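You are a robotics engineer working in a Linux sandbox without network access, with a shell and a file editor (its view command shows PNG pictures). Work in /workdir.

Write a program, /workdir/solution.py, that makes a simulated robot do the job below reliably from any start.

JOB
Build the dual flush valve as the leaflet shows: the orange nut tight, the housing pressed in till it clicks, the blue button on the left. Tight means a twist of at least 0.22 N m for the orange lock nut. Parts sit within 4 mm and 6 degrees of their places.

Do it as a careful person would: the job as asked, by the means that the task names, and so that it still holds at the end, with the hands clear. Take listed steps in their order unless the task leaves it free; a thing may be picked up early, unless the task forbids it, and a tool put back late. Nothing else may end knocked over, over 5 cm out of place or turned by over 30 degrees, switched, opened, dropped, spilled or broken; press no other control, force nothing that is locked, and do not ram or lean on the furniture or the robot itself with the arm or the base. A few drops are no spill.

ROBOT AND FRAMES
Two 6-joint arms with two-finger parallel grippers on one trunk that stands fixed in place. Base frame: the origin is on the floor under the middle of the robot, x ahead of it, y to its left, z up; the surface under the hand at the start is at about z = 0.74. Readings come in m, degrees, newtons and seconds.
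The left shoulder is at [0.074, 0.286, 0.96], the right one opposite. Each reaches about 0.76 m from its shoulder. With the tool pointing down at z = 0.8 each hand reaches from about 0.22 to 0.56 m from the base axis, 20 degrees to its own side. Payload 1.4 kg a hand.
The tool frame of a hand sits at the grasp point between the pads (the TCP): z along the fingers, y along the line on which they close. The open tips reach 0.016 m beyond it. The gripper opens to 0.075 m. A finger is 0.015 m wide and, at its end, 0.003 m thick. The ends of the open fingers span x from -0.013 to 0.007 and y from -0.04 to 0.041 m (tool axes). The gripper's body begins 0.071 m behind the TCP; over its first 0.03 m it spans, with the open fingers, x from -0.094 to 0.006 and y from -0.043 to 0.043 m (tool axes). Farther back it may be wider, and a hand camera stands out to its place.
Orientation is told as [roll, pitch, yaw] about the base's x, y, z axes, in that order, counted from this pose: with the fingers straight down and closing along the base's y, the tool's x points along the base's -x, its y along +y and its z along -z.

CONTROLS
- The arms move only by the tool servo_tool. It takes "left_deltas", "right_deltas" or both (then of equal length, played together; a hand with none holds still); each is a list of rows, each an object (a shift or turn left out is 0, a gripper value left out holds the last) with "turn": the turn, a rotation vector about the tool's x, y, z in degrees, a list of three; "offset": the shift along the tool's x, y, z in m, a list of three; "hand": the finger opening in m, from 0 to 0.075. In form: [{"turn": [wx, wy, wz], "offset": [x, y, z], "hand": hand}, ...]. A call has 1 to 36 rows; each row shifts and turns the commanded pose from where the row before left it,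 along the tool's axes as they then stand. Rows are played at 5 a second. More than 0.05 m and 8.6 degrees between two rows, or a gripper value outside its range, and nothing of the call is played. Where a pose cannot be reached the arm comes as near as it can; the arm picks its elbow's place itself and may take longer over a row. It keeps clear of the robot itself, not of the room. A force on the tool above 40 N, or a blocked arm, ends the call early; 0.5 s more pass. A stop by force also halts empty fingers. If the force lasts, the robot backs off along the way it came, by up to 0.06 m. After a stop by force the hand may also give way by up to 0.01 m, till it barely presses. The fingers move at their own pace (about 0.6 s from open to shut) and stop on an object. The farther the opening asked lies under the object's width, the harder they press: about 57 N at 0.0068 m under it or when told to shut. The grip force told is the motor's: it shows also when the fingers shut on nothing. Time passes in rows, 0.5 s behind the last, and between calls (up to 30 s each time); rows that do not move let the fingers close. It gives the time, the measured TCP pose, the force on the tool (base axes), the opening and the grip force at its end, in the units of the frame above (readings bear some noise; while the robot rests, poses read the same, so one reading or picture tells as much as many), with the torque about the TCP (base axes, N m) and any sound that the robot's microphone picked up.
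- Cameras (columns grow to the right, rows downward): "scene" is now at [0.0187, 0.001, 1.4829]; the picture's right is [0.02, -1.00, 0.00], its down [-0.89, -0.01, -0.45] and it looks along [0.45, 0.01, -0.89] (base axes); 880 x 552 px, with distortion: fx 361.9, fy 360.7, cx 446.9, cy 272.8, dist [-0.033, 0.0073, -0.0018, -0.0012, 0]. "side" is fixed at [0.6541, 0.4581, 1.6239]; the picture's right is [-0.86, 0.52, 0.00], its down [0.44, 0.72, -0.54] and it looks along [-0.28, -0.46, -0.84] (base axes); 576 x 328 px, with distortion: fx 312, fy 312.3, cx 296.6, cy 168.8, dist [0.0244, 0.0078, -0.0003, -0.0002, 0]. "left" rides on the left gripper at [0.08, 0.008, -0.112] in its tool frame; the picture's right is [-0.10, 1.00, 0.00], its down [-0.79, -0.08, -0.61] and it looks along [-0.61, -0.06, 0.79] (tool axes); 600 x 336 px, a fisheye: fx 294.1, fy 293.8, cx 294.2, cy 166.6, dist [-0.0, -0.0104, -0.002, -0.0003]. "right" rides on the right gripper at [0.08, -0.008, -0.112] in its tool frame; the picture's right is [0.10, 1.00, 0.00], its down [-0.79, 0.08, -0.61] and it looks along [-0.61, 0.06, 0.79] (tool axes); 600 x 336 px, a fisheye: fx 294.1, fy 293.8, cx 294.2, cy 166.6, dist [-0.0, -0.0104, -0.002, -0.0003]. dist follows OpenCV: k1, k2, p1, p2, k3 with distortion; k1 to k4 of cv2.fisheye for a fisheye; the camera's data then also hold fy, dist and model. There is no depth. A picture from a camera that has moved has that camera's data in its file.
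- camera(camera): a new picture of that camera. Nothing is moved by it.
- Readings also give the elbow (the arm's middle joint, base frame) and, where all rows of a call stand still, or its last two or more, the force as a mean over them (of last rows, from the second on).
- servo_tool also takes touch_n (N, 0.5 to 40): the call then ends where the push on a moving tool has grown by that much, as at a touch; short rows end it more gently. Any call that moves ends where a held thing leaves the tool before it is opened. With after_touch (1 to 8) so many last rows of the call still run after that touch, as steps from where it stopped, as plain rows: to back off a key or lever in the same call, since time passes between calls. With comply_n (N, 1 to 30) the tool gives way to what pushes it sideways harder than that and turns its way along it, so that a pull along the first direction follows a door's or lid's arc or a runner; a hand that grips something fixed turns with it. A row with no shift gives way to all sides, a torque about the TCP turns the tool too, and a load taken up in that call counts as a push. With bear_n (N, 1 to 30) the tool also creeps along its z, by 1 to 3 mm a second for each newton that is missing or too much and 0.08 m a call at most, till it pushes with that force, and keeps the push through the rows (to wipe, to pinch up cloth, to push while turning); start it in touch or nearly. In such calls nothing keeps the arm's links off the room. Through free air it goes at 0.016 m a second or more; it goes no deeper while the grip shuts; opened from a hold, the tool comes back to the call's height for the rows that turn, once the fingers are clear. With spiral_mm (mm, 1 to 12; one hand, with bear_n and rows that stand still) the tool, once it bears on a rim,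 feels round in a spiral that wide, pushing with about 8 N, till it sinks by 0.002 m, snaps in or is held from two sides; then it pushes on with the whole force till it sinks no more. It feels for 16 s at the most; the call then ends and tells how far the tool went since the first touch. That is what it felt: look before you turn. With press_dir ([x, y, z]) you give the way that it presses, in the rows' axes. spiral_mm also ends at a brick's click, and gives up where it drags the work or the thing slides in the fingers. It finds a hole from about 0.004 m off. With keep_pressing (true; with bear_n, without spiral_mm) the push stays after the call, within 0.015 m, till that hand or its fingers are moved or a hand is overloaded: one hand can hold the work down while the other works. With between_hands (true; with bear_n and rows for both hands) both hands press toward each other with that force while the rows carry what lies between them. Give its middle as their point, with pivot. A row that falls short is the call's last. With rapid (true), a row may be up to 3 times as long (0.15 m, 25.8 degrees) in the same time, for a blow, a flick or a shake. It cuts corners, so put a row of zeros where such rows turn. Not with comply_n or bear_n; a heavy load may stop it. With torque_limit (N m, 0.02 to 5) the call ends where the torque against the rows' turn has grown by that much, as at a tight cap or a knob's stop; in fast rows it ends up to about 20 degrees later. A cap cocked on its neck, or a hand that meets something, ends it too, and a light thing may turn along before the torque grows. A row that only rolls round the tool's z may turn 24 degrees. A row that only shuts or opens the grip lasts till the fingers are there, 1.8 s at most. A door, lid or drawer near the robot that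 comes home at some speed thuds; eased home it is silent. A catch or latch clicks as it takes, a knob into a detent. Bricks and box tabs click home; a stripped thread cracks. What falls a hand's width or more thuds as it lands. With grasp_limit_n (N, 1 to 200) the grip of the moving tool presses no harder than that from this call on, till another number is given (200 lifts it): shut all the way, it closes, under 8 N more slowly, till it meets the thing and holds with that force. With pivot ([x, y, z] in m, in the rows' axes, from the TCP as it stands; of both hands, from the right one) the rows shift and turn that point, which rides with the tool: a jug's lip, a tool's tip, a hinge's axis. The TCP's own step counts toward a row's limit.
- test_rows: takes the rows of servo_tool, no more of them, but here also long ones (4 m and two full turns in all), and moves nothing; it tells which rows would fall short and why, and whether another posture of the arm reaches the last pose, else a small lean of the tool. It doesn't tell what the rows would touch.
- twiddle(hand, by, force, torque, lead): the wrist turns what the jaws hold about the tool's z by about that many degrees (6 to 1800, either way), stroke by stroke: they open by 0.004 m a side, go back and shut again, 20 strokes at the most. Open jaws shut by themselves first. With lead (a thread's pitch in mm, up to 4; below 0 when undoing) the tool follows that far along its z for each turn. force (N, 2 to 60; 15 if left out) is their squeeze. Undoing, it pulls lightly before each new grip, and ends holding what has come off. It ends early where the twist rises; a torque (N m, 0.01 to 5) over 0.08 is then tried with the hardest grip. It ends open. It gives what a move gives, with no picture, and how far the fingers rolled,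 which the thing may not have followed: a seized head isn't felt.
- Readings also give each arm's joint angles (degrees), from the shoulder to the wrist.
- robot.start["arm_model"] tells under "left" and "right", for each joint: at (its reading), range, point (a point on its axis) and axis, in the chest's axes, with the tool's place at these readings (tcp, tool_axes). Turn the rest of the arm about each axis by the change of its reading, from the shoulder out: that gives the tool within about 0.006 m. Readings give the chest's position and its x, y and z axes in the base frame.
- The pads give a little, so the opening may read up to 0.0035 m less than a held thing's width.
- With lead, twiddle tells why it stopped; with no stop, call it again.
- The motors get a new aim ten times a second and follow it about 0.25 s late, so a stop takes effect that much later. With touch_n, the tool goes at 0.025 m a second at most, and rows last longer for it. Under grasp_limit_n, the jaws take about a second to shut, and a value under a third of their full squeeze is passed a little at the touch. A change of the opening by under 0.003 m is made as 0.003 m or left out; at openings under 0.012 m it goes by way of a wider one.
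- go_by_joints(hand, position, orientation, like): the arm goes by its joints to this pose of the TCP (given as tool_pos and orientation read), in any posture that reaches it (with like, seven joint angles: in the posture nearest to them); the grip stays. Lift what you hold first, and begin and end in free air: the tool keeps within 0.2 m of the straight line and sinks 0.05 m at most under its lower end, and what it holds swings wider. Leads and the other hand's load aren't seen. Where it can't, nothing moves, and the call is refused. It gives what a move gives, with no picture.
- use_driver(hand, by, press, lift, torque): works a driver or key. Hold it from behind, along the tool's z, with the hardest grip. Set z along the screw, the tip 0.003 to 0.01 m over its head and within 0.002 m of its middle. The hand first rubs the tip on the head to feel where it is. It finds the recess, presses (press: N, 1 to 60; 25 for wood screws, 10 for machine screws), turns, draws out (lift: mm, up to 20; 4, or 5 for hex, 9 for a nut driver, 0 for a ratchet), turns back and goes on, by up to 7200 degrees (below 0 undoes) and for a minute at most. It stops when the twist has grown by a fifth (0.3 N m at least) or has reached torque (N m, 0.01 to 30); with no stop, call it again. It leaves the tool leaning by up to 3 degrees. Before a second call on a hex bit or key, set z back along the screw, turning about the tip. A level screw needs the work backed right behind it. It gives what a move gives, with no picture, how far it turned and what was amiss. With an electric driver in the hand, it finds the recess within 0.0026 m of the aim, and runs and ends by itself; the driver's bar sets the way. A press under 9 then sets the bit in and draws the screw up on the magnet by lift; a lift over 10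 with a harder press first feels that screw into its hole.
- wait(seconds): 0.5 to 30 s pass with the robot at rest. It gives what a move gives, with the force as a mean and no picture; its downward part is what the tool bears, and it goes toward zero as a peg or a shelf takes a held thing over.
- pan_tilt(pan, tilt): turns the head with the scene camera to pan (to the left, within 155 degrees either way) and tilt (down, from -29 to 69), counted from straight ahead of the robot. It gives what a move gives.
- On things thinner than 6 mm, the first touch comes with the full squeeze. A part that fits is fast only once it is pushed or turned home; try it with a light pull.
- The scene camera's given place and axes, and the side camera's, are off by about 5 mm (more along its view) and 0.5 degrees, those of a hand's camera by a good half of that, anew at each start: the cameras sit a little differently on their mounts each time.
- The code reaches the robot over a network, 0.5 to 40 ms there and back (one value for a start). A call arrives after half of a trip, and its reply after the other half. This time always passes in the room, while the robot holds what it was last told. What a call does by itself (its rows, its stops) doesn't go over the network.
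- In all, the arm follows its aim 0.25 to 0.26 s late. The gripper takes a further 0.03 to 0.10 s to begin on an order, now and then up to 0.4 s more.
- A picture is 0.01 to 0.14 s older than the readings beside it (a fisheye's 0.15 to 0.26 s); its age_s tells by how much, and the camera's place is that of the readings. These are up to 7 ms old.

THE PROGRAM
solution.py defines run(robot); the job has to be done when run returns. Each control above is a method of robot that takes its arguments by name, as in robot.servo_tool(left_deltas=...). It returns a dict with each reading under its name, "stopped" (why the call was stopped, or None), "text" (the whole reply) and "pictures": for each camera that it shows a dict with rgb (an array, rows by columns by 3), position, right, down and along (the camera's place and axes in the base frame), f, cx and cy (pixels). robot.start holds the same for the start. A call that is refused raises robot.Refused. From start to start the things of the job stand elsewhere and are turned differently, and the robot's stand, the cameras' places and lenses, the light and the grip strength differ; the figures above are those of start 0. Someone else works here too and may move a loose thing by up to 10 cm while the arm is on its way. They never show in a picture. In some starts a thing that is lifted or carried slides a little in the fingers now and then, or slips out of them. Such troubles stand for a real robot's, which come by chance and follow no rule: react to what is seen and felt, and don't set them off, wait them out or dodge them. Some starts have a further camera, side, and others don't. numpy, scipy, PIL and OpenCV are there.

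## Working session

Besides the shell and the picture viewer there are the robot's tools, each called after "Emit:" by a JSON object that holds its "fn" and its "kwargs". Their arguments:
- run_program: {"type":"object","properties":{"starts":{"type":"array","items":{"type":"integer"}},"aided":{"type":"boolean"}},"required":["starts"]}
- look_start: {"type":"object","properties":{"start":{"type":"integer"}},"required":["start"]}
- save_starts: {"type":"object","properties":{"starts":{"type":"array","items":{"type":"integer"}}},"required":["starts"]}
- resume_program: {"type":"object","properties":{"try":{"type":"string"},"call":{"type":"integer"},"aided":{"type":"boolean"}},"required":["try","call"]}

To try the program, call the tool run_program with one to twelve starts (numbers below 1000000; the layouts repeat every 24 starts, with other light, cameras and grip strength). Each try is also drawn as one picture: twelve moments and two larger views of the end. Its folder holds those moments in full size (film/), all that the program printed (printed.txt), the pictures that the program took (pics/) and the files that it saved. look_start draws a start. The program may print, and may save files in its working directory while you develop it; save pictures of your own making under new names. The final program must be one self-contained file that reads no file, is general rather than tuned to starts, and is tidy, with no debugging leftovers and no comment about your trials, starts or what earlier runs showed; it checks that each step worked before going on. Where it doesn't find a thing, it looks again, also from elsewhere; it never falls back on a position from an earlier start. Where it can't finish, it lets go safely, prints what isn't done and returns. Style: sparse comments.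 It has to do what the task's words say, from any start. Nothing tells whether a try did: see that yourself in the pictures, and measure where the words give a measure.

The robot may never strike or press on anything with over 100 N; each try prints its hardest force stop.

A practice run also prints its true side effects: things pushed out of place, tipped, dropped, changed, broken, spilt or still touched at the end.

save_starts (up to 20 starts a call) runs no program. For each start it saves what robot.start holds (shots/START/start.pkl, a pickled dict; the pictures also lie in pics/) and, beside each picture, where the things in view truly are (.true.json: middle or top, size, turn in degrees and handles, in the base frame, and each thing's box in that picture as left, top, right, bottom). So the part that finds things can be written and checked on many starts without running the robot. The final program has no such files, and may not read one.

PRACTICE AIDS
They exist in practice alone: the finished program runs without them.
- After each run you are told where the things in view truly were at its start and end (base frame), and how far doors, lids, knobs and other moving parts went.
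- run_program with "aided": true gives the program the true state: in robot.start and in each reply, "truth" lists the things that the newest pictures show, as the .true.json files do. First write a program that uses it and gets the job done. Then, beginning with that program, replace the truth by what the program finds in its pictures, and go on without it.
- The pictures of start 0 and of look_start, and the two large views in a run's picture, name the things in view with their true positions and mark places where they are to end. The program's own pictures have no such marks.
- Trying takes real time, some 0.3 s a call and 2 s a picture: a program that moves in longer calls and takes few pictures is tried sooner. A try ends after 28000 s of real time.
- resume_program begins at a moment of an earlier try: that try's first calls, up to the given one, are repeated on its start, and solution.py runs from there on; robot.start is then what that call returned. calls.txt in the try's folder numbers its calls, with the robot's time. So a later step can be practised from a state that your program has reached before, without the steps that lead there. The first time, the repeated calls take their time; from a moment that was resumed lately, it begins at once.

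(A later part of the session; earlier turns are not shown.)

```bash
cd /workdir && cat src/e_scene.py src/h_eyes.py
```

```text
# ---------------------------------------------------------------- what is known of the scene

def spread(centre, sizes, origin):
    """Nudges of a frame at origin that shift and turn it about the pose centre by these mm and degrees."""
    r = centre[:3, :3]
    swing = np.cross(r.T, origin - centre[:3, 3]).T
    return np.block([[r, swing], [np.zeros((3, 3)), r]]) * (np.array(sizes) * np.repeat([MM, DEG], 3))


class Fixture:
    def __init__(self, shape, state):
        self.shape, self.state, self.parent = shape, state, None

    @property
    def pose(self):
        return upright((self.state[0], self.state[1], BOARD_Z), self.state[2])


ROUND = 24


class Part:
    """A part rides on its parent: the board, the outlet, another part or an arm. Measures are given in mm and N.

    seat: its place in the outlet's frame; gates: its heights there when it meets a guide; grips: rows of height,
    width and the azimuths from which the fingers may come; play: how far it may miss its guides; sway: how far it
    may shift and lean once seated; drop: how far over its seat it is let go; snug: whether it is a push fit;
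    clicks: whether it slides in freely and then latches.
    """

    def __init__(self, name, shape, tint, symmetry, seat, gates, grips, guides=(),
                 play=0.8, sway=(0.4, 0.7), drop=0, squeeze=18, snug=False, clicks=False):
        self.name, self.shape, self.tint, self.symmetry = name, shape, tint, symmetry
        self.seat, self.gates, self.drop = pose(np.array(seat) * MM), np.atleast_1d(gates) * MM, drop * MM
        self.entry, self.bottom, self.height = self.gates[0], self.seat[2, 3], shape.skin[:, 2].max()
        self.grips, self.guides, self.play, self.sway, self.squeeze = grips, guides, play, sway, squeeze
        self.snug, self.clicks, self.pressed, self.tried = snug, clicks, False, []
        self.parent = self.local = None

    @property
    def pose(self):
        return self.parent.pose @ self.local

    @property
    def level(self):
        """How high its foot is over the board."""
        return self.pose[2, 3] - BOARD_Z

    @property
    def latched(self):
        return self.clicks and self.parent.clicked

    @property
    def strain(self):
        """How the fingers squash it, if it is soft."""
        if not (self.squeeze < 8 and isinstance(self.parent, Arm)):
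            return HERE
        across = self.local[1, :3]
        return pose(r=np.eye(3) + np.outer(across, across) * min(self.parent.width / MM / self.grips[0][1] - 1, 0))

    def attach(self, parent, world):
        self.parent, self.local = parent, inv(parent.pose) @ world

    def follow(self, fit):
        self.local = inv(fit.poses.get(self.parent, self.parent.pose)) @ fit.poses[self]


def valve_parts():
    """The parts in the leaflet's order."""
    around, across, square = range(0, 360, 15), (90, 270), (0, 90, 180, 270)
    seal = Part("red seal", seal_shape(), "red", ROUND, (0, 0, 30.8), 70, [(15, 24, around)], squeeze=5, snug=True)
    tube = Part("overflow tube", tube_shape(), "grey", ROUND, (0, 0, 45.8), 70, [(g, 20, around) for g in (55, 68)],
                squeeze=30, snug=True)
    green = Part("green float", float_shape(20), "green", ROUND, (0, 0, 51.5), 125.8, [(14, 35, around)], [tube])
    blue = Part("blue float", float_shape(30), "blue", ROUND, (0, 0, 71.5), 125.8, [(18, 35, around)], [tube])
    cage = Part("cage", cage_shape(), "pale", ROUND, (0, 0, 35.5), 101.5, [(75, 43, around)], [blue], 0.7)
    nut = Part("orange nut", nut_shape(), "orange", ROUND, (0, 0, 35.5), 102.5, [(19, 57.4, around)], [cage], 0.6)
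    legs = [Part(name, leg_shape(), "pale", ROUND, (0, y, 19), 34.8, [(g, 12, around) for g in (85, 110)], (), 0.8, (0.1, 1))
            for name, y in (("left leg", SOCKET_Y), ("right leg", -SOCKET_Y))]
    bridge = Part("bridge", bridge_shape(), "pale", 2, (0, 0, 140.6), 155, [(g, 32, across) for g in (9, 12)], legs,
                  0.55, (1.5, 0.7), squeeze=25)
    housing = Part("button housing", housing_shape(), "grey", 2, (0, 0, 144), 151.5, [(20, 34, across), (20, 60, (0, 180))],
                   [bridge], 0.45, (1.5, 0.7), squeeze=45, clicks=True)
    buttons = [Part(tint + " button", button_shape(dot), tint, 4, (0, y, 130), (156, 142), [(47, 22.4, square)], [housing],
                    0.6, drop=8) for tint, dot, y in (("blue", 6.5, POCKET_Y), ("green", 3.5, -POCKET_Y))]
    return [seal, tube, green, blue, cage, nut, *legs, bridge, housing, *buttons]


SOUND = 0.42


class Scene:
    """One Kalman filter over both arms' errors and the places of board and outlet."""

    def __init__(self, robot):
        self.robot = robot
        self.state = np.r_[np.zeros(2 * ERRORS), 0.46, 0.03, 0, 0.46, 0.03, 0]
        self.arms = [Arm(robot, hand, self.state[ERRORS * i:][:ERRORS]) for i, hand in enumerate(HANDS)]
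        self.arms[0].other, self.arms[1].other = self.arms[::-1]
        self.cov = block_diag(*(arm.prior() for arm in self.arms), np.zeros((6, 6)))
        self.board, self.outlet = Fixture(board_shape(), self.state[-6:-3]), Fixture(outlet_shape(), self.state[-3:])
        self.anchors = self.arms + [self.board, self.outlet]
        self.parts, self.blind = valve_parts(), True
        self.loosen((60, 2), (1, 0.3))

    def loosen(self, together, apart, play=0):
        """Allows for board and outlet having moved by these mm and degrees, and for more play in the joints."""
        for sizes, who in ((together, [[1, 1], [1, 1]]), (apart, [[0, 0], [0, 1]])):
            self.cov[-6:, -6:] += np.kron(who, np.diag([sizes[0] * MM, sizes[0] * MM, sizes[1] * DEG]) ** 2)
        for i in range(2):
            self.cov[ERRORS * i:, ERRORS * i:][PLAY, PLAY] += np.diag(play * PLAY_SPREAD) ** 2

    def shoot(self, arm):
        picture = Picture(self.robot.camera(camera=arm.hand)["pictures"][arm.hand])
        picture.arm, picture.width, picture.mount = arm, arm.width, arm.mount
        q = inverse(arm.hand, picture.told @ inv(arm.told_mount))
        arm.q = arm.q if q is None else q
        picture.camera = inv(self.board.pose) @ arm.pose @ arm.mount
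        return picture

    def age(self):
        """Forgets the play of the joints as far as they have moved."""
        keep, fresh = np.ones(len(self.state)), np.zeros(len(self.state))
        for i, arm in enumerate(self.arms):
            share = np.exp(-np.abs(arm.q - arm.q_seen) / (12 * DEG) - 0.02)
            keep[ERRORS * i:][PLAY], fresh[ERRORS * i:][PLAY] = share, (1 - share ** 2) * PLAY_SPREAD ** 2
            arm.q_seen = arm.q
        self.state *= keep
        self.cov = self.cov * np.outer(keep, keep) + np.diag(fresh)
        self.loosen((0.05, 0.02), (0.05, 0.03))

    def _nudges(self, change):
        """How a change of the state would nudge the anchors."""
        before, kept = [a.pose for a in self.anchors], self.state.copy()
        self.state += change
        after = [a.pose for a in self.anchors]
        self.state[:] = kept
        return np.concatenate([gap(a, b) for a, b in zip(after, before)])

    def screens(self, things, place):
        out = [(thing, thing.shape, place(thing), 1 * MM) for thing in things]
        return out + [(arm, gripper_solid(round(arm.width / MM)), place(arm), 1.5 * MM) for arm in self.arms]

    def fit(self, pictures, free=None, tries=60):
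        """Fits board, outlet and the free parts, each with its spread, to new pictures. Nothing is taken over yet."""
        free = free or {}
        values, vectors = np.linalg.eigh(self.cov)
        root = vectors * np.sqrt(np.maximum(values, 0))
        u, s, vt = np.linalg.svd(np.array([self._nudges(1e-3 * c) for c in root.T]).T / 1e-3, full_matrices=False)
        things = self.anchors + list(free)
        known = [self.board, self.outlet] + [part for part in self.parts if part.parent]
        start = {thing: thing.pose for thing in self.anchors}

        def world(thing, x):
            base = start[thing] if thing in start else world(thing.parent, x) @ thing.local
            return nudge(base, x[6 * things.index(thing):][:6]) if thing in things else base

        terms = []
        for picture in pictures:
            def place(thing, arm=picture.arm):
                strain = getattr(thing, "strain", HERE)
                return lambda x: inv(world(arm, x) @ arm.mount) @ world(thing, x) @ strain
            screens = self.screens(known, place)
            for thing in things[2:]:
                others = [screen[1:] for screen in screens if screen[0] is not thing]
                terms.append(Term(picture, thing.shape, place(thing), others, thing=thing))
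        fit = Fit(terms, block_diag((u * s)[:, :18], *free.values()), tries)
        fit.gain, fit.poses = root @ vt[:18].T, {thing: world(thing, fit.x) for thing in things}
        return fit

    def accept(self, fit):
        self.state += fit.gain @ fit.z[:18]
        self.cov -= fit.gain @ (np.eye(18) - inv(fit.info)[:18, :18]) @ fit.gain.T
        for thing in fit.poses:
            if thing.parent:
                thing.follow(fit)
        for term in fit.terms:
            term.picture.camera = inv(fit.poses[self.board]) @ fit.poses[term.picture.arm] @ term.picture.arm.mount

    def fit_mount(self, arm, pictures):
        """Finds how the camera sits from pictures of the fingers."""
        terms = [Term(picture, finger_edges(picture.width), lambda x: inv(nudge(arm.told_mount, x))) for picture in pictures]
        fit = Fit(terms, np.repeat([3 * MM, 0.3 * DEG], 3))
        arm.mount = nudge(arm.told_mount, fit.x)
        return fit.support > 0.5

    def mouth(self, part):
        """The part's pose as it meets its guides, where these stand now."""
        if not part.guides:
            return self.outlet.pose @ pose((*part.seat[:2, 3], part.entry))
        tops = np.array([apply(guide.pose, guide.height * UP) for guide in part.guides])
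        yaw = yaw_of(self.outlet.pose)
        if len(tops) == 2:
            yaw = np.arctan2(tops[1, 0] - tops[0, 0], tops[0, 1] - tops[1, 1])
        elif part.symmetry != ROUND:
            yaw += wrap(yaw_of(part.guides[0].pose) - yaw, np.pi)
        return upright((*tops.mean(0)[:2], BOARD_Z + part.entry), yaw) @ pose((*part.seat[:2, 3], 0))

    def course(self, part, level):
        """Where the part belongs at this height on its way from its guides' mouth to its seat."""
        place = raised(self.mouth(part), level - part.entry)
        share = 0 if part.drop else 1 if part.pressed else np.clip((part.entry - level) / min(40 * MM, part.entry - part.bottom), 0, 1)
        return nudge(place, share * gap(self.outlet.pose @ part.seat, place) * (1, 1, 0, 0, 0, 1))

    def threaded(self, part):
        """Whether the part is on its guides."""
        near = np.hypot(*gap(part.pose, self.course(part, part.level))[:2]) < 20 * MM and lean_of(part.pose) < 14 * DEG
        return part.pressed or near and part.bottom - 8 * MM < part.level < part.entry - 1.5 * MM

    def misplaced(self, part):
        """How far the part's foot or top is from its seat."""
        seat = self.course(part, part.bottom)
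        off = (part.pose - seat) @ np.array([[0, 0, 0, 1], [0, 0, min(part.height, 80 * MM), 1]]).T
        return max(np.hypot(*off[:2]).max(), abs(off[2, 0]))

    def agreement(self, fit, picture):
        """How well the picture shows board and outlet where the fit has laid them; 1 if it shows little of them."""
        things = (self.board, self.outlet)
        return fit.backing(*things, picture=picture) if fit.count(*things, picture=picture) > 60 else 1.0

    def mend(self, picture, agreement):
        """Searches more widely in a picture that does not agree with the scene."""
        kept = self.cov.copy()
        self.loosen((3, 1), (2, 2), 3)
        fit = self.fit([picture], tries=400)
        if max(agreement + 0.07, 0.33) < self.agreement(fit, picture) < 1:
            self.accept(fit)
            return True
        self.cov = kept.copy()
        self.loosen((10, 1), (50, 12))
        if agreement < 0.3 and self.sight(picture):
            return True
        self.cov = kept
        return False

    def sight(self, picture):
        """Finds the outlet by its yellow strip."""
        arm, kept, best = picture.arm, (self.state.copy(), self.cov.copy()), (0.0, None)
        ends = (STRIP + [[0, 30, 0], [0, -30, 0]]) * MM

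        def expected(change):
            self.state += change
            pixels = picture.project(apply(inv(arm.pose @ arm.mount) @ self.outlet.pose, ends)).ravel()
            self.state -= change
            return pixels

        for pixels in strip_ends(picture, arm.pose @ arm.mount):
            for _ in range(4):
                here = expected(0)
                slopes = np.array([expected(step) - here for step in 1e-5 * np.eye(len(self.state))]).T / 1e-5
                gain = self.cov @ slopes.T @ inv(slopes @ self.cov @ slopes.T + 9 * np.eye(4))
                self.state[:] = kept[0] + gain @ (pixels.ravel() - here + slopes @ (self.state - kept[0]))
            self.cov -= gain @ slopes @ self.cov
            fit = self.fit([picture], tries=200)
            if fit.count(self.outlet) > 120 and fit.backing(self.outlet) > max(best[0], 0.4):
                self.accept(fit)
                best = fit.backing(self.outlet), (self.state.copy(), self.cov.copy(), picture.camera)
            self.state[:], self.cov = kept[0], kept[1].copy()
        if best[1]:
            self.state[:], self.cov, picture.camera = best[1]
        return best[1] is not None


def strip_ends(picture, camera):
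    """For each yellow patch of about the strip's size, the pixels of its left and right end."""
    red, green, blue = np.moveaxis(picture.rgb, 2, 0)
    yellow = (np.minimum(red, green) - blue) / (np.maximum(red, green) + 20)
    raised = yellow - cv2.morphologyEx(yellow, cv2.MORPH_OPEN, np.ones((25, 25), np.uint8))
    labels, count = ndimage.label((raised > 0.2) & (green > 0.65 * red) & (red > 0.8 * green))
    for label in 1 + np.flatnonzero(np.bincount(labels.ravel())[1:] > 40):
        pixels = np.argwhere(labels == label)[:, ::-1]
        rays = picture.rays(pixels) @ camera[:3, :3].T
        spots = camera[:3, 3] + rays * ((BOARD_Z + STRIP[2] * MM - camera[2, 3]) / np.minimum(rays[:, 2:], -0.1))
        middle = spots.mean(0)
        sizes, axes = np.linalg.eigh(np.cov(spots[:, :2].T))
        width, length = np.sqrt(12 * np.abs(sizes))
        if 0.04 < length < 0.08 and 0.005 < width < 0.018 and middle[0] < 0.62:
            half = np.r_[axes[:, 1], 0] * np.sign(axes[1, 1]) * length / 2
            yield picture.project(apply(inv(camera), [middle + half, middle - half]))
# ---------------------------------------------------------------- looking around

# Where each arm looks, from the outlet and toward its own side, and from which azimuth.
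SURVEY = (((0, 0), -45), ((-0.14, 0.22), 0), ((-0.02, 0.25), 15), ((0.1, 0.22), 0), ((-0.1, 0.36), 0), ((-0.02, 0.12), -75))
WIDER = (((-0.18, 0.04), -40), ((0.07, 0.06), -25), ((0.02, 0.42), 30), ((-0.12, 0.1), -100))
STANDING = [(0, 0, 0)]
FALLEN = [(0, 90, 0), (0, 180, 0), (90, 0, 0)]
SURE, FAINT = 0.3, 0.15


class Eyes:
    """Moves the arms through free space and keeps the scene up to date."""

    def __init__(self, robot):
        self.scene = Scene(robot)
        self.arms, self.parts = self.scene.arms, self.scene.parts
        self.lost, self.surveys = set(self.arms), 0

    def go(self, arm, tool):
        q = arm.solve(tool, 0.2)
        if q is None:
            raise Misfit("the %s arm does not reach" % arm.hand)
        self.park(arm.other)
        for margin in (TRAVEL_GAP, TRAVEL_GAP / 2):
            path = Space(self.scene, arm).route(q, margin)
            if path is not None:
                return arm.follow(path)
        raise Trouble("no free way for the %s arm" % arm.hand)

    def park(self, arm):
        home = arm.solve(pose((0.30, 0.36 * SIDE[arm.hand], 1.02), attitude(0, 45 * DEG)))
        path = Space(self.scene, arm).route(home) if np.abs(home - arm.q).max() > 5 * DEG else None
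        if path is not None:
            arm.follow(path)

    def calibrate(self):
        for arm in self.arms + self.arms:
            self.park(arm)
        for arm in self.arms:
            shots = []
            for opening in (0.04, OPEN):
                arm.set_fingers(opening)
                shots.append(self.scene.shoot(arm))
            self.scene.fit_mount(arm, shots)

    def shoot(self, arms):
        pictures = [self.scene.shoot(arm) for arm in arms]
        self.scene.age()
        for picture in pictures:
            if picture.arm in self.lost and self.scene.sight(picture):
                self.lost.remove(picture.arm)
        return [prepare(picture) for picture in pictures if picture.arm not in self.lost]

    def digest(self, pictures, free, doubted=()):
        """Takes in the pictures; gives those of the free parts that are not about where they were thought to be."""
        scene = self.scene
        fit = scene.fit(pictures, free)
        agreements = [scene.agreement(fit, picture) for picture in pictures]
        if any([scene.mend(*pair) for pair in zip(pictures, agreements) if pair[1] < SOUND]):
            fit = scene.fit(pictures, free)
        for part in free:
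            if trust(fit, part) < (0.55 if part in doubted else 0.27):
                wide = scene.fit(pictures, {part: 4 * free[part]}, 250)
                if trust(wide, part) > max(trust(fit, part) + 0.06, 0.22):
                    part.follow(wide)
                    fit = scene.fit(pictures, free)
        missing = [part for part in free if trust(fit, part) < FAINT]
        if missing:
            fit = scene.fit(pictures, {part: free[part] for part in free if part not in missing})
        scene.accept(fit)
        return missing

    def look(self, arms, free=None, doubted=()):
        return self.digest(self.shoot(arms), free or {}, doubted)

    def view(self, arm, target, azimuth):
        def cost(eye, way):
            return 4 * (way - azimuth) ** 2 + 3 * np.linalg.norm(eye - target) + 4 * abs(np.linalg.norm((eye - target)[:2]) - 0.2)

        arm.opening = OPEN
        space = Space(self.scene, arm)
        for q in islice(viewpoint(space, target, (0.36, 0.4), (15, 25, 35, 45), cost), 6):
            path = space.route(q)
            if path is not None:
                arm.follow(path)
                pictures = self.shoot([arm])
                if pictures:
                    self.digest(pictures, {})
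                return pictures
        return []

    def survey(self):
        """Pictures of the whole board, from other places each time."""
        pictures, turn = [], (0, 25, -25)[self.surveys % 3]
        self.scene.blind = True
        try:
            for arm in self.arms:
                side = SIDE[arm.hand]
                self.park(arm.other)
                for (x, y), azimuth in SURVEY + WIDER * (self.surveys > 0):
                    pictures += self.view(arm, apply(self.scene.board.pose, (x, y * side, 0)), (azimuth + turn) * side * DEG)
            self.park(self.arms[1])
        finally:
            self.scene.blind, self.surveys = False, self.surveys + 1
        if self.lost:
            raise Trouble("the outlet was not found")
        return [mask_board(picture) for picture in pictures]

    def known(self, but):
        """Shapes and places, in the board's frame, of the other things that stand somewhere."""
        back = inv(self.scene.board.pose)
        things = [self.scene.board, self.scene.outlet] + [p for p in self.parts if p.parent and p.parent not in self.arms]
        return [(thing.shape, back @ thing.pose) for thing in things if thing is not but] + [(TRUNK, back), (LEAFLET_FOOT, HERE)]

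    def identify(self, pictures, wanted):
        """Checks the loose parts and looks for those whose place is not known; the wanted one may be on its guides."""
        scene = self.scene
        for part in self.parts:
            if part.parent is scene.board and refine(part, part.local, pictures, self.known(part))[0] < SURE:
                part.parent = None
        for part in sorted(self.parts, key=lambda part: (part.tint in ("pale", "grey"), -part.height)):
            if part.parent:
                continue
            known, found = self.known(part), (0.0, None)
            for at in HOLDERS if "leg" in part.name else ():
                place = pose(np.r_[at, 0] * MM)
                if found[0] < SURE and not overlaps(part.shape, place, known):
                    found = refine(part, place, pictures, known)
            for rests in (STANDING, FALLEN[:2 if part.symmetry == ROUND else 3]):
                if found[0] < SURE:
                    found = max(found, search(part, pictures, known, rests), key=lambda result: result[0])
            if found[0] > FAINT:
                part.parent, part.local = scene.board, level(part.shape, found[1])
            if part is wanted and found[0] < SURE:
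                places = [scene.course(part, height) for height in np.arange(part.bottom, part.entry + 5 * MM, 6 * MM)]
                score, place = max((refine(part, inv(scene.board.pose) @ place, pictures, known, False) for place in places),
                                   key=lambda result: result[0])
                if score > max(found[0], FAINT):
                    part.attach(scene.outlet, scene.board.pose @ place)

    def locate(self, parts, wanted=None):
        for _ in range(3):
            if not all(part.parent for part in parts):
                self.identify(self.survey(), wanted)


def level(shape, place):
    """The place made exactly upright and put on the ground, if it nearly is so."""
    if lean_of(place) > 5.5 * DEG:
        return place
    return upright((*place[:2, 3], ground(apply(place, shape.middle))), yaw_of(place))


def lying_spread(part):
    on_ground = lean_of(part.local) < 0.1 * DEG and part.level < 1 * MM
    sizes = (4, 4, 0.5, 0, 0, 4) if on_ground else (4, 4, 2, 3, 3, 3)
    return spread(upright(apply(part.pose, part.shape.middle)), sizes, part.pose[:3, 3])


def held_spread(part):
    turns = (0.6, 0.7, 0.6) if part.squeeze > 40 else (1.5, 4, 1.5)
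    return spread(part.parent.pose @ CONTACT, (2, 0.5, 2, *turns), part.pose[:3, 3])


def seated_spread(part, height=0.1):
    shift, lean = part.sway
    return spread(part.pose, (shift, shift, height, lean, lean, 1), part.pose[:3, 3])
```

```bash
cd /workdir && cat src/g_plan.py src/c_shapes.py
```

```text
# ---------------------------------------------------------------- free space

TABLE = Shape().box(1500, 1500, 600, TABLE_Z / MM)
TRUNK = Shape().box(300, 600, 600, 890, (-123, 0)).tube(40, 800, 1500, 0, (0, 0))
SHOULDERS = Shape().tube(70, 860, 1010, 0, (60, 300)).tube(70, 860, 1010, 0, (60, -300))
WALLS = Shape().box(900, 100, -200, 900, (0, 692)).box(900, 100, -200, 900, (0, -730))
LEAFLET, LEAFLET_FOOT = Shape().box(4, 330, 0, 330), Shape().box(60, 222, -20, 60, (205, 0))
UNSEEN = Shape().box(220, 500, 0, 140)
RAISE = np.array([0, -1.0, 0, 1.0, 0, 0])
TRAVEL_GAP = 22 * MM


class Space:
    """The obstacles that one arm has to mind, as they stand now."""

    def __init__(self, scene, arm, other=True, moved=None):
        self.arm = arm
        places = {part: part.pose for part in scene.parts if part.parent and part.parent not in scene.arms}
        places.update(moved or {})
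        self.solids = [(thing.shape, thing.pose) for thing in (scene.board, scene.outlet)]
        self.solids += [(part.shape, place) for part, place in places.items() if place is not None]
        self.solids += [(TABLE, HERE), (TRUNK, HERE), (WALLS, scene.board.pose)]
        self.solids += [(LEAFLET, scene.board.pose @ pose((0.145, 0, -0.009), rot((0, 32 * DEG, 0))))]
        if scene.blind:
            self.solids.append((UNSEEN, scene.board.pose))
        self.solids = [(shape, inv(place), apply(place, shape.middle)) for shape, place in self.solids]
        self.rival = self.outline(arm.other, arm.other.q, arm.other.width) if other else None

    @staticmethod
    def outline(arm, q, width):
        balls = arm.balls(q, width)
        if arm.held:
            skin = apply(arm.true(q) @ arm.held.local, arm.held.shape.skin)
            balls = np.vstack([np.c_[skin, np.zeros(len(skin))], balls])
        return balls

    def clearance(self, q, width, loaded=True, enough=30 * MM):
        balls = self.outline(self.arm, q, width) if loaded else self.arm.balls(q, width)
        points, radii = balls[:, :3], balls[:, 3]
        least = min(enough, (SHOULDERS.distance(points[:-LINKS]) - radii[:-LINKS]).min())
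        for shape, back, middle in self.solids:
            near = np.linalg.norm(points - middle, axis=1) - radii < shape.radius + least
            if near.any():
                least = min(least, (shape.distance(apply(back, points[near])) - radii[near]).min())
        if self.rival is not None:
            apart = cdist(points[::-2], self.rival[::-2, :3]) - radii[::-2, None] - self.rival[::-2, 3]
            least = min(least, apart.min() - 25 * MM)
        return least

    def climbs(self, q):
        """Lists of readings that lead up from q, the shortest first."""
        tool = self.arm.true(q)
        top = self.arm.solve(raised(tool, self.arm.headroom(tool, 70 * MM)), 0)
        ways = [[q, q + angle * RAISE] for angle in np.radians([0, 6, 14, 24, 34])]
        return ways + [[q, top, top + angle * RAISE] for angle in np.radians([0, 10, 24]) if top is not None]

    def route(self, goal, margin=TRAVEL_GAP):
        """A path of readings to goal that rises as far as it takes to keep clear, or None."""
        arm = self.arm
        ends = [(arm.true(q)[:2, 3], self.clearance(q, arm.width)) for q in (arm.q, goal)]
        pairs = product(enumerate(self.climbs(arm.q)), enumerate(self.climbs(goal)))
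        for (_, up), (_, down) in sorted(pairs, key=lambda pair: pair[0][0] + pair[1][0]):
            corners = np.clip(up + down[::-1], *(LIMITS.T + [[2 * DEG], [-2 * DEG]]))
            path = np.vstack([between(p, q) for p, q in zip(corners, corners[1:])])
            for q in path[np.argsort(np.arange(len(path)) % 5, kind="stable")]:
                here = arm.true(q)[:2, 3]
                need = min(margin, *(free + 0.2 * np.linalg.norm(here - end) - 3 * MM for end, free in ends))
                if self.clearance(q, arm.width) < need:
                    break
            else:
                return path
        return None


def between(a, b):
    """Readings from a to b, one for each row, that start and end gently."""
    size = np.max(np.abs(b - a) / np.radians([4, 3.5, 4, 6, 7, 10]))
    share = np.linspace(0, 1, int(1.4 * size + 2.5) if size > 0.02 else 1)[1:, None]
    return a + (b - a) * (0.4 * share + 0.3 * (1 - np.cos(np.pi * share)))


def awkward(q):
    """How far a posture is from a comfortable one."""
    slack = np.minimum(q - LIMITS[:, 0], LIMITS[:, 1] - q) / np.radians([20, 20, 35, 14, 35, 25])
    return 3 * np.sum(np.maximum(1 - slack, 0) ** 2) + 0.25 * (q[4] - np.pi / 2) ** 2 + 0.15 * q[5] ** 2


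def viewpoint(space, target, distances, slopes, cost, ray=20 * DEG):
    """Readings that put target in the camera's clear view; cost(eye, azimuth) ranks them."""
    arm, options = space.arm, []
    for distance, slope, azimuth in product(distances, np.radians(slopes), np.radians(np.arange(-150, 151, 15))):
        eye = target - distance * (heading(azimuth) * np.sin(slope) - UP * np.cos(slope))
        turn = attitude(azimuth, slope - ray)
        q = arm.solve(pose(eye - turn @ arm.mount[:3, 3], turn), 2)
        if q is not None:
            options.append((awkward(q) + cost(eye, azimuth), q))
    for _, q in sorted(options, key=lambda option: option[0]):
        if space.clearance(q, OPEN) > TRAVEL_GAP:
            yield q


# ---------------------------------------------------------------- grasps

CONTACT = pose(np.array([-1, 0, 10]) * MM)
TAKE_GAP, GIVE_GAP = 14 * MM, 7 * MM
HOVER = 35 * MM
TILTS, ODD_TILTS = [-30, -15, 0, 10, 20, 30, 40, 50, 60, 75], [-90, -75, -60, -45, -38, 90]


def fits(space, tool, width, opening, lift, spare=1.6):
    """A cost for holding something of this width with the tool there, or None if there is no room."""
    arm = space.arm
    q, above, over = (arm.solve(raised(tool, height), spare) for height in (0, 10 * MM, lift))
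    if q is None or above is None or over is None:
        return None
    near = min(space.clearance(q, w, False, 3 * MM) for w in (width, opening))
    if near < (spare - 1.2) * 2 * MM:
        return None
    room = space.clearance(above, opening, False, 10 * MM)
    return None if room < 1.5 * spare * MM else 3 * (1 - room / (10 * MM)) ** 2 + (1 - near / (3 * MM)) ** 2


def ranked(arm, tools, tried=()):
    """Cost and pose of the tool poses that the arm reaches, the comfortable and untried ones first."""
    options = []
    for tool in tools:
        q = arm.solve(tool, 0.5)
        if q is not None:
            repeats = sum(other is arm and np.linalg.norm(gap(tool, old)[3:]) < 22 * DEG for other, old in tried)
            options.append((awkward(q) + repeats ** 2, tool))
    return sorted(options, key=lambda option: option[0])


def best_fit(space, options, *sizes):
    best = (np.inf, None)
    for cost, tool in options:
        if cost < best[0]:
            extra = fits(space, tool, *sizes)
            if extra is not None and cost + extra < best[0]:
                best = (cost + extra, tool)
    return best


def spins(part, place):
    return [place @ upright((0, 0, 0), 2 * np.pi * k / part.symmetry) for k in range(part.symmetry)]


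def plan_grasp(scene, part, goals, lift, spare, tilts=TILTS):
    """Arm, tool pose and width of the best grasp with which the part can also be set down at a goal, or None."""
    plans, top = [], apply(part.pose, part.shape.skin)[:, 2].max()
    rolls = np.radians([0, -5, 5] if spare < 1.5 and part.symmetry != ROUND else [0])
    for arm in scene.arms:
        space = Space(scene, arm, False, {part: None})
        for (height, width, azimuths), tilt, roll in product(part.grips, np.radians(tilts), rolls):
            point = UP * (height + 0.5 * width * abs(roll)) * MM
            holds = [pose(point, rot(heading(a) * roll) @ attitude(a, tilt)) @ inv(CONTACT) for a in np.radians(azimuths)]
            for group in [holds] if part.symmetry in (ROUND, 4) else [[hold] for hold in holds]:
                takes = ranked(arm, [part.pose @ hold for hold in group], part.tried)
                gives = takes and ranked(arm, [spin @ group[0] for goal in goals for spin in spins(part, goal)])
                if gives:
                    base = 0.5 * (tilt - 15 * DEG) ** 2 + 25 * abs(roll)
                    plans.append((base + takes[0][0] + gives[0][0], base, space, takes, gives, width * MM))
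    best = (np.inf, None)
    for least, base, space, takes, gives, width in sorted(plans, key=lambda plan: plan[0]):
        if least < best[0]:
            over = max(50 * MM, top - takes[0][1][2, 3] + 35 * MM)
            take, tool = best_fit(space, takes, width, min(width + TAKE_GAP, OPEN), over, spare)
            cost = base + take + (best_fit(space, gives, width, width + GIVE_GAP, lift, spare)[0] if take < best[0] else 0)
            if cost < best[0]:
                best = (cost, (space.arm, tool, width))
    return best[1]


def plan_setting(scene, part, spare=1.6):
    """The best grasp with which the part can be taken from where it is to its seat, or None."""
    goal = raised(scene.outlet.pose @ part.seat, part.drop)
    return plan_grasp(scene, part, [goal], part.entry - part.bottom - part.drop + HOVER, spare)


def plan_hold(space, part, place, lift):
    """The best tool pose that puts the held part at this place, turned as its symmetry allows, or None."""
    arm = space.arm
    options = ranked(arm, [spin @ inv(part.local) for spin in spins(part, place)])
    return best_fit(space, options, arm.width, min(arm.width + GIVE_GAP, OPEN), lift, 0.6)[1]


def free_spots(scene, part):
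    """Points on the board with room for the part, those before the outlet first."""
    spots = apply(scene.board.pose, np.array(list(product(range(-130, 71, 40), range(-320, 321, 40), [0]))) * MM)
    things = [scene.outlet] + [other for other in scene.parts if other.parent and other is not part]
    skins = [apply(thing.pose, thing.shape.skin) for thing in things] + [apply(scene.board.pose, np.c_[PEGS + HOLDERS, [0] * 4] * MM)]
    room = cdist(spots[:, :2], np.vstack(skins)[:, :2]).min(1)
    spots = spots[room > np.hypot(*part.shape.skin[:, :2].T).max() + 35 * MM]
    return sorted(spots, key=lambda spot: np.linalg.norm(spot[:2] - (0.36, scene.outlet.pose[1, 3] / 2)))


def berths(scene, part):
    """Places on the board from which the part can be taken to its seat: upright, and lying if it has fallen."""
    def handy(place):
        kept = part.parent, part.local
        part.attach(scene.board, place)
        plan = plan_setting(scene, part, 2.0)
        part.parent, part.local = kept
        return plan

    standing = [rot(UP * yaw) for yaw in np.arange(0, 2 * np.pi / part.symmetry - 0.01, 30 * DEG)]
    lying = [rot(UP * yaw) @ rot((0, 90 * DEG, 0)) for yaw in np.radians([0, 45, -45, 90, -90, 135, -135, 180])]
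    for turns in [standing, lying] if lean_of(part.pose) > 60 * DEG else [standing]:
        spots = free_spots(scene, part)[:20]
        yield from islice(filter(handy, (laid(part.shape.skin, turn, spot) for spot, turn in product(spots, turns))), 50)


def laid(points, turn, spot):
    """The pose with this turn at which the points rest on a spot."""
    points = points @ turn.T
    return pose(spot - (*points[:, :2].mean(0), points[:, 2].min()), turn)
# ---------------------------------------------------------------- gripper, fixtures and parts

FINGER_TIP = 16 * MM
FINGER_BACK = np.array([(6.6, 3.0, 15), (6.65, 3.7, 11), (6.7, 4.35, 7), (6.75, 5.8, -1), (6.8, 7.2, -10),
                        (6.9, 11.0, -20), (7.0, 14.8, -29), (7.05, 18.05, -37), (7.1, 21.3, -45), (7.2, 24.45, -53)])
FINGER_FACE = np.array([(-5.8, 0.1, 14), (-11.1, 0.1, 8), (-16.3, 0.1, 2), (-25.7, 0.7, -8), (-35.5, 1.4, -19),
                        (-44.7, 1.9, -30)])


def finger_edges(width):
    shape, w = Shape(), width / 2 / MM
    for s in (-1, 1):
        for path, out in ((FINGER_BACK, s), (FINGER_FACE, -s)):
            path = (path + (0, w, 0)) * (1, s, 1)
            for a, b in zip(path, path[1:]):
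                shape.line(a, b, (0, out, 0), BRIGHT, 2.0)
        for k in (0.6, 0.7, 0.8):
            shape.line((6.6, s * (w + k), 16), (6.6, s * (w + k + 1.3), 16), (1, 0, 1), BRIGHT)
    return shape


@lru_cache(None)
def gripper_solid(millimetres):
    shape, w = Shape(), millimetres / 2
    for s in (-1, 1):
        common = [(1, 0, 0, 7), (0, -s, 0, -w), (-1, 0, 0.9, 18.4), (0, 0, 1, 16), (0, 0, -1, 75)]
        shape.hull(common + [(0, s, 0.165, w + 5.4)])
        shape.hull(common + [(0, s, 0.4, w + 3), (0, s, 0, w + 27)])
    return shape.box(50, 64, -90, -63, (-42, 0)).tube(30, -200, -90, 0, (-44, 0))


@lru_cache(None)
def gripper_balls(millimetres):
    """Rows of centre and radius that outline the gripper, its camera and the wrist."""
    w, balls = millimetres / 2, []
    for z in (16, 13, 10, 6, 2, -3, -9, -16, -24, -32, -40, -48, -56):
        thick = np.interp(-z, -FINGER_BACK[:, 2], FINGER_BACK[:, 1])
        far = np.interp(-z, (-16, -2, 30, 48), (-4, -16.5, -46, -90))
        for k in np.linspace(0, 1, int((6.6 - far) / (5 if z > 0 else 10)) + 2):
            for y in (w, w + thick * (1 - 0.5 * k)):
                balls += [(6.6 + (far - 6.6) * k, s * y, z, 0.03 * (16 - z)) for s in (-1, 1)]
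    span = max(w + 18, 42)
    balls += [(x, y, -74, 11) for x in np.linspace(-86, -2, 8) for y in np.linspace(-span, span, 9)]
    balls += [(x, 0, -120, 5) for x in range(0, 80, 10)] + [(86, y, -119, 18) for y in (-8, 8)]
    balls += [(-44, 0, z, 36) for z in (-110, -130, -150, -170)]
    return np.array(balls) * MM


SOCKET_Y, POCKET_Y = 45.0, 14.1
PEGS = ((65, -115), (65, -175))
HOLDERS = ((65, -240), (65, -300))
MAT_X, MAT_HALF = -20.4, (147.1, 387.9)
STRIP = np.array([-46.7, 0, 11.6])


def outlet_shape():
    s = Shape().rect(55, 75, 11.6, step=4).box(55, 75, 0, 11.6)
    s.rect(5.2, 30, STRIP[2], STRIP[:2], -unit(np.array([1, 0.8, -1.8])))
    s.rect(27, 56.1, 17.2, trim=3, step=3).box(27, 56.1, 11.6, 17.2)
    s.circle(25, 35.5).circle(19, 35.5).wall(25, 19, 35.5).tube(25, 17.2, 35.5, 19).tube(19, 17.2, 28)
    s.wall(6, 31.5, 67).circle(4.2, 70).tube(6, 20, 68.5)
    for at in ((0, SOCKET_Y), (0, -SOCKET_Y)):
        s.circle(10, 34.8, at).circle(6.2, 33.8, at, BRIGHT).wall(10, 19, 34.8, at).tube(10, 17.2, 34.8, 7.2, at)
    return s


def board_shape():
    s = Shape().rect(*MAT_HALF, 0, (MAT_X, 0), BRIGHT, 8).box(150, 390, -9, 0, (MAT_X, 0))
    for at in PEGS:
        s.circle(13, 25.6, at).circle(2.9, 25.6, at, BRIGHT).wall(13, 2, 25.6, at).tube(13, 0, 25.6, 2.9, at)
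    for at in HOLDERS:
        s.circle(11.1, 13.7, at).wall(11.1, 1, 13.7, at).tube(11.1, 0, 13.7, 6.2, at)
    return s


def sleeve(shape, outer, z0, z1, bore):
    return shape.circle(outer, z0).circle(outer, z1).wall(outer, z0, z1).tube(outer, z0, z1, bore)


def seal_shape():
    s = sleeve(Shape(), 17.8, 0, 4.1, 6.5).filled_ring(15, 2).filled_ring(9.5, 12)
    return s.circle(12, 14.8).wall(12, 4.1, 14.8).tube(12, 0, 14.8, 6.5).circle(6.5, 14.8).circle(6.5, 0)


def tube_shape():
    s = sleeve(Shape(), 14, 0, 5.7, 6.5).filled_ring(8, 10, 40, 70)
    return s.circle(10, 80).wall(10, 5.7, 80).tube(10, 0, 80, 6.5).circle(6.5, 80).circle(6.5, 0)


def float_shape(height):
    s = sleeve(Shape(), 17.5, 0, height, 11.3).filled_ring(14.5, 3, height - 3)
    return s.circle(11.3, height - 0.3).circle(11.3, 0.3)


def cage_shape():
    s = sleeve(sleeve(Shape(), 24.7, 0, 4, 18.5), 21.5, 73, 82, 18.5).filled_ring(21, 2, 78)
    return s.circle(18.5, 82).circle(18.5, 0).wall(21.5, 8, 73).tube(21.5, 4, 73, 18.5)


def nut_shape():
    s = sleeve(Shape(), 28.7, 0, 19, 25.3).filled_ring(26.5, 5, 16)
    return s.tube(28.7, 15, 19, 22).circle(22, 19).circle(25.3, 0)


def leg_shape():
    s = Shape().wall(6, 1, 125.3).circle(6, 125.3).circle(6, 0).tube(6, 0, 125.3).filled([0], [0], range(20, 125, 8))
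    return s.wall(3.5, 125.3, 135).circle(3, 136).tube(3.2, 125.3, 136)


def bridge_shape():
    s = Shape().filled((-12, 12), range(-50, 51, 10), [6]).filled([0], (-32, 32), [6])
    for z in (0, 11):
        s.rect(15.5, 55.5, z, trim=3).rect(9.3, 21.4, z, hint=BRIGHT)
        s.circle(3.9, z, (0, SOCKET_Y), BRIGHT).circle(3.9, z, (0, -SOCKET_Y), BRIGHT)
    return s.box(15.5, 55.5, 0, 11)


def housing_shape():
    s = Shape().rounded(17, 30, 8, 24, 2.2).rounded(9, 21, 0.3, 12, 1.8).box(8.4, 20.4, 0.9, 8.7)
    s.box(16.3, 29.3, 8.7, 11.9).box(16.3, 2.1, 12, 23.3).filled((-14, 14), range(-28, 29, 7), [23.5])
    for k in (-1, 1):
        s.box(2.1, 29.3, 12, 23.3, (14.2 * k, 0)).box(16.3, 1.55, 12, 23.3, (0, 27.75 * k))
        s.rect(12.05, 12.05, 24, (0, POCKET_Y * k), step=2).circle(3.1, 12, (0, POCKET_Y * k), BRIGHT)
    return s


def button_shape(dot):
    s = Shape().block(11.2, 11.2, 26, 48).filled((-9, 9), (-9, 9), (28, 37, 46))
    return s.circle(dot, 48, hint=-BRIGHT).wall(2.5, 1, 26).tube(2.5, 0, 26)
```

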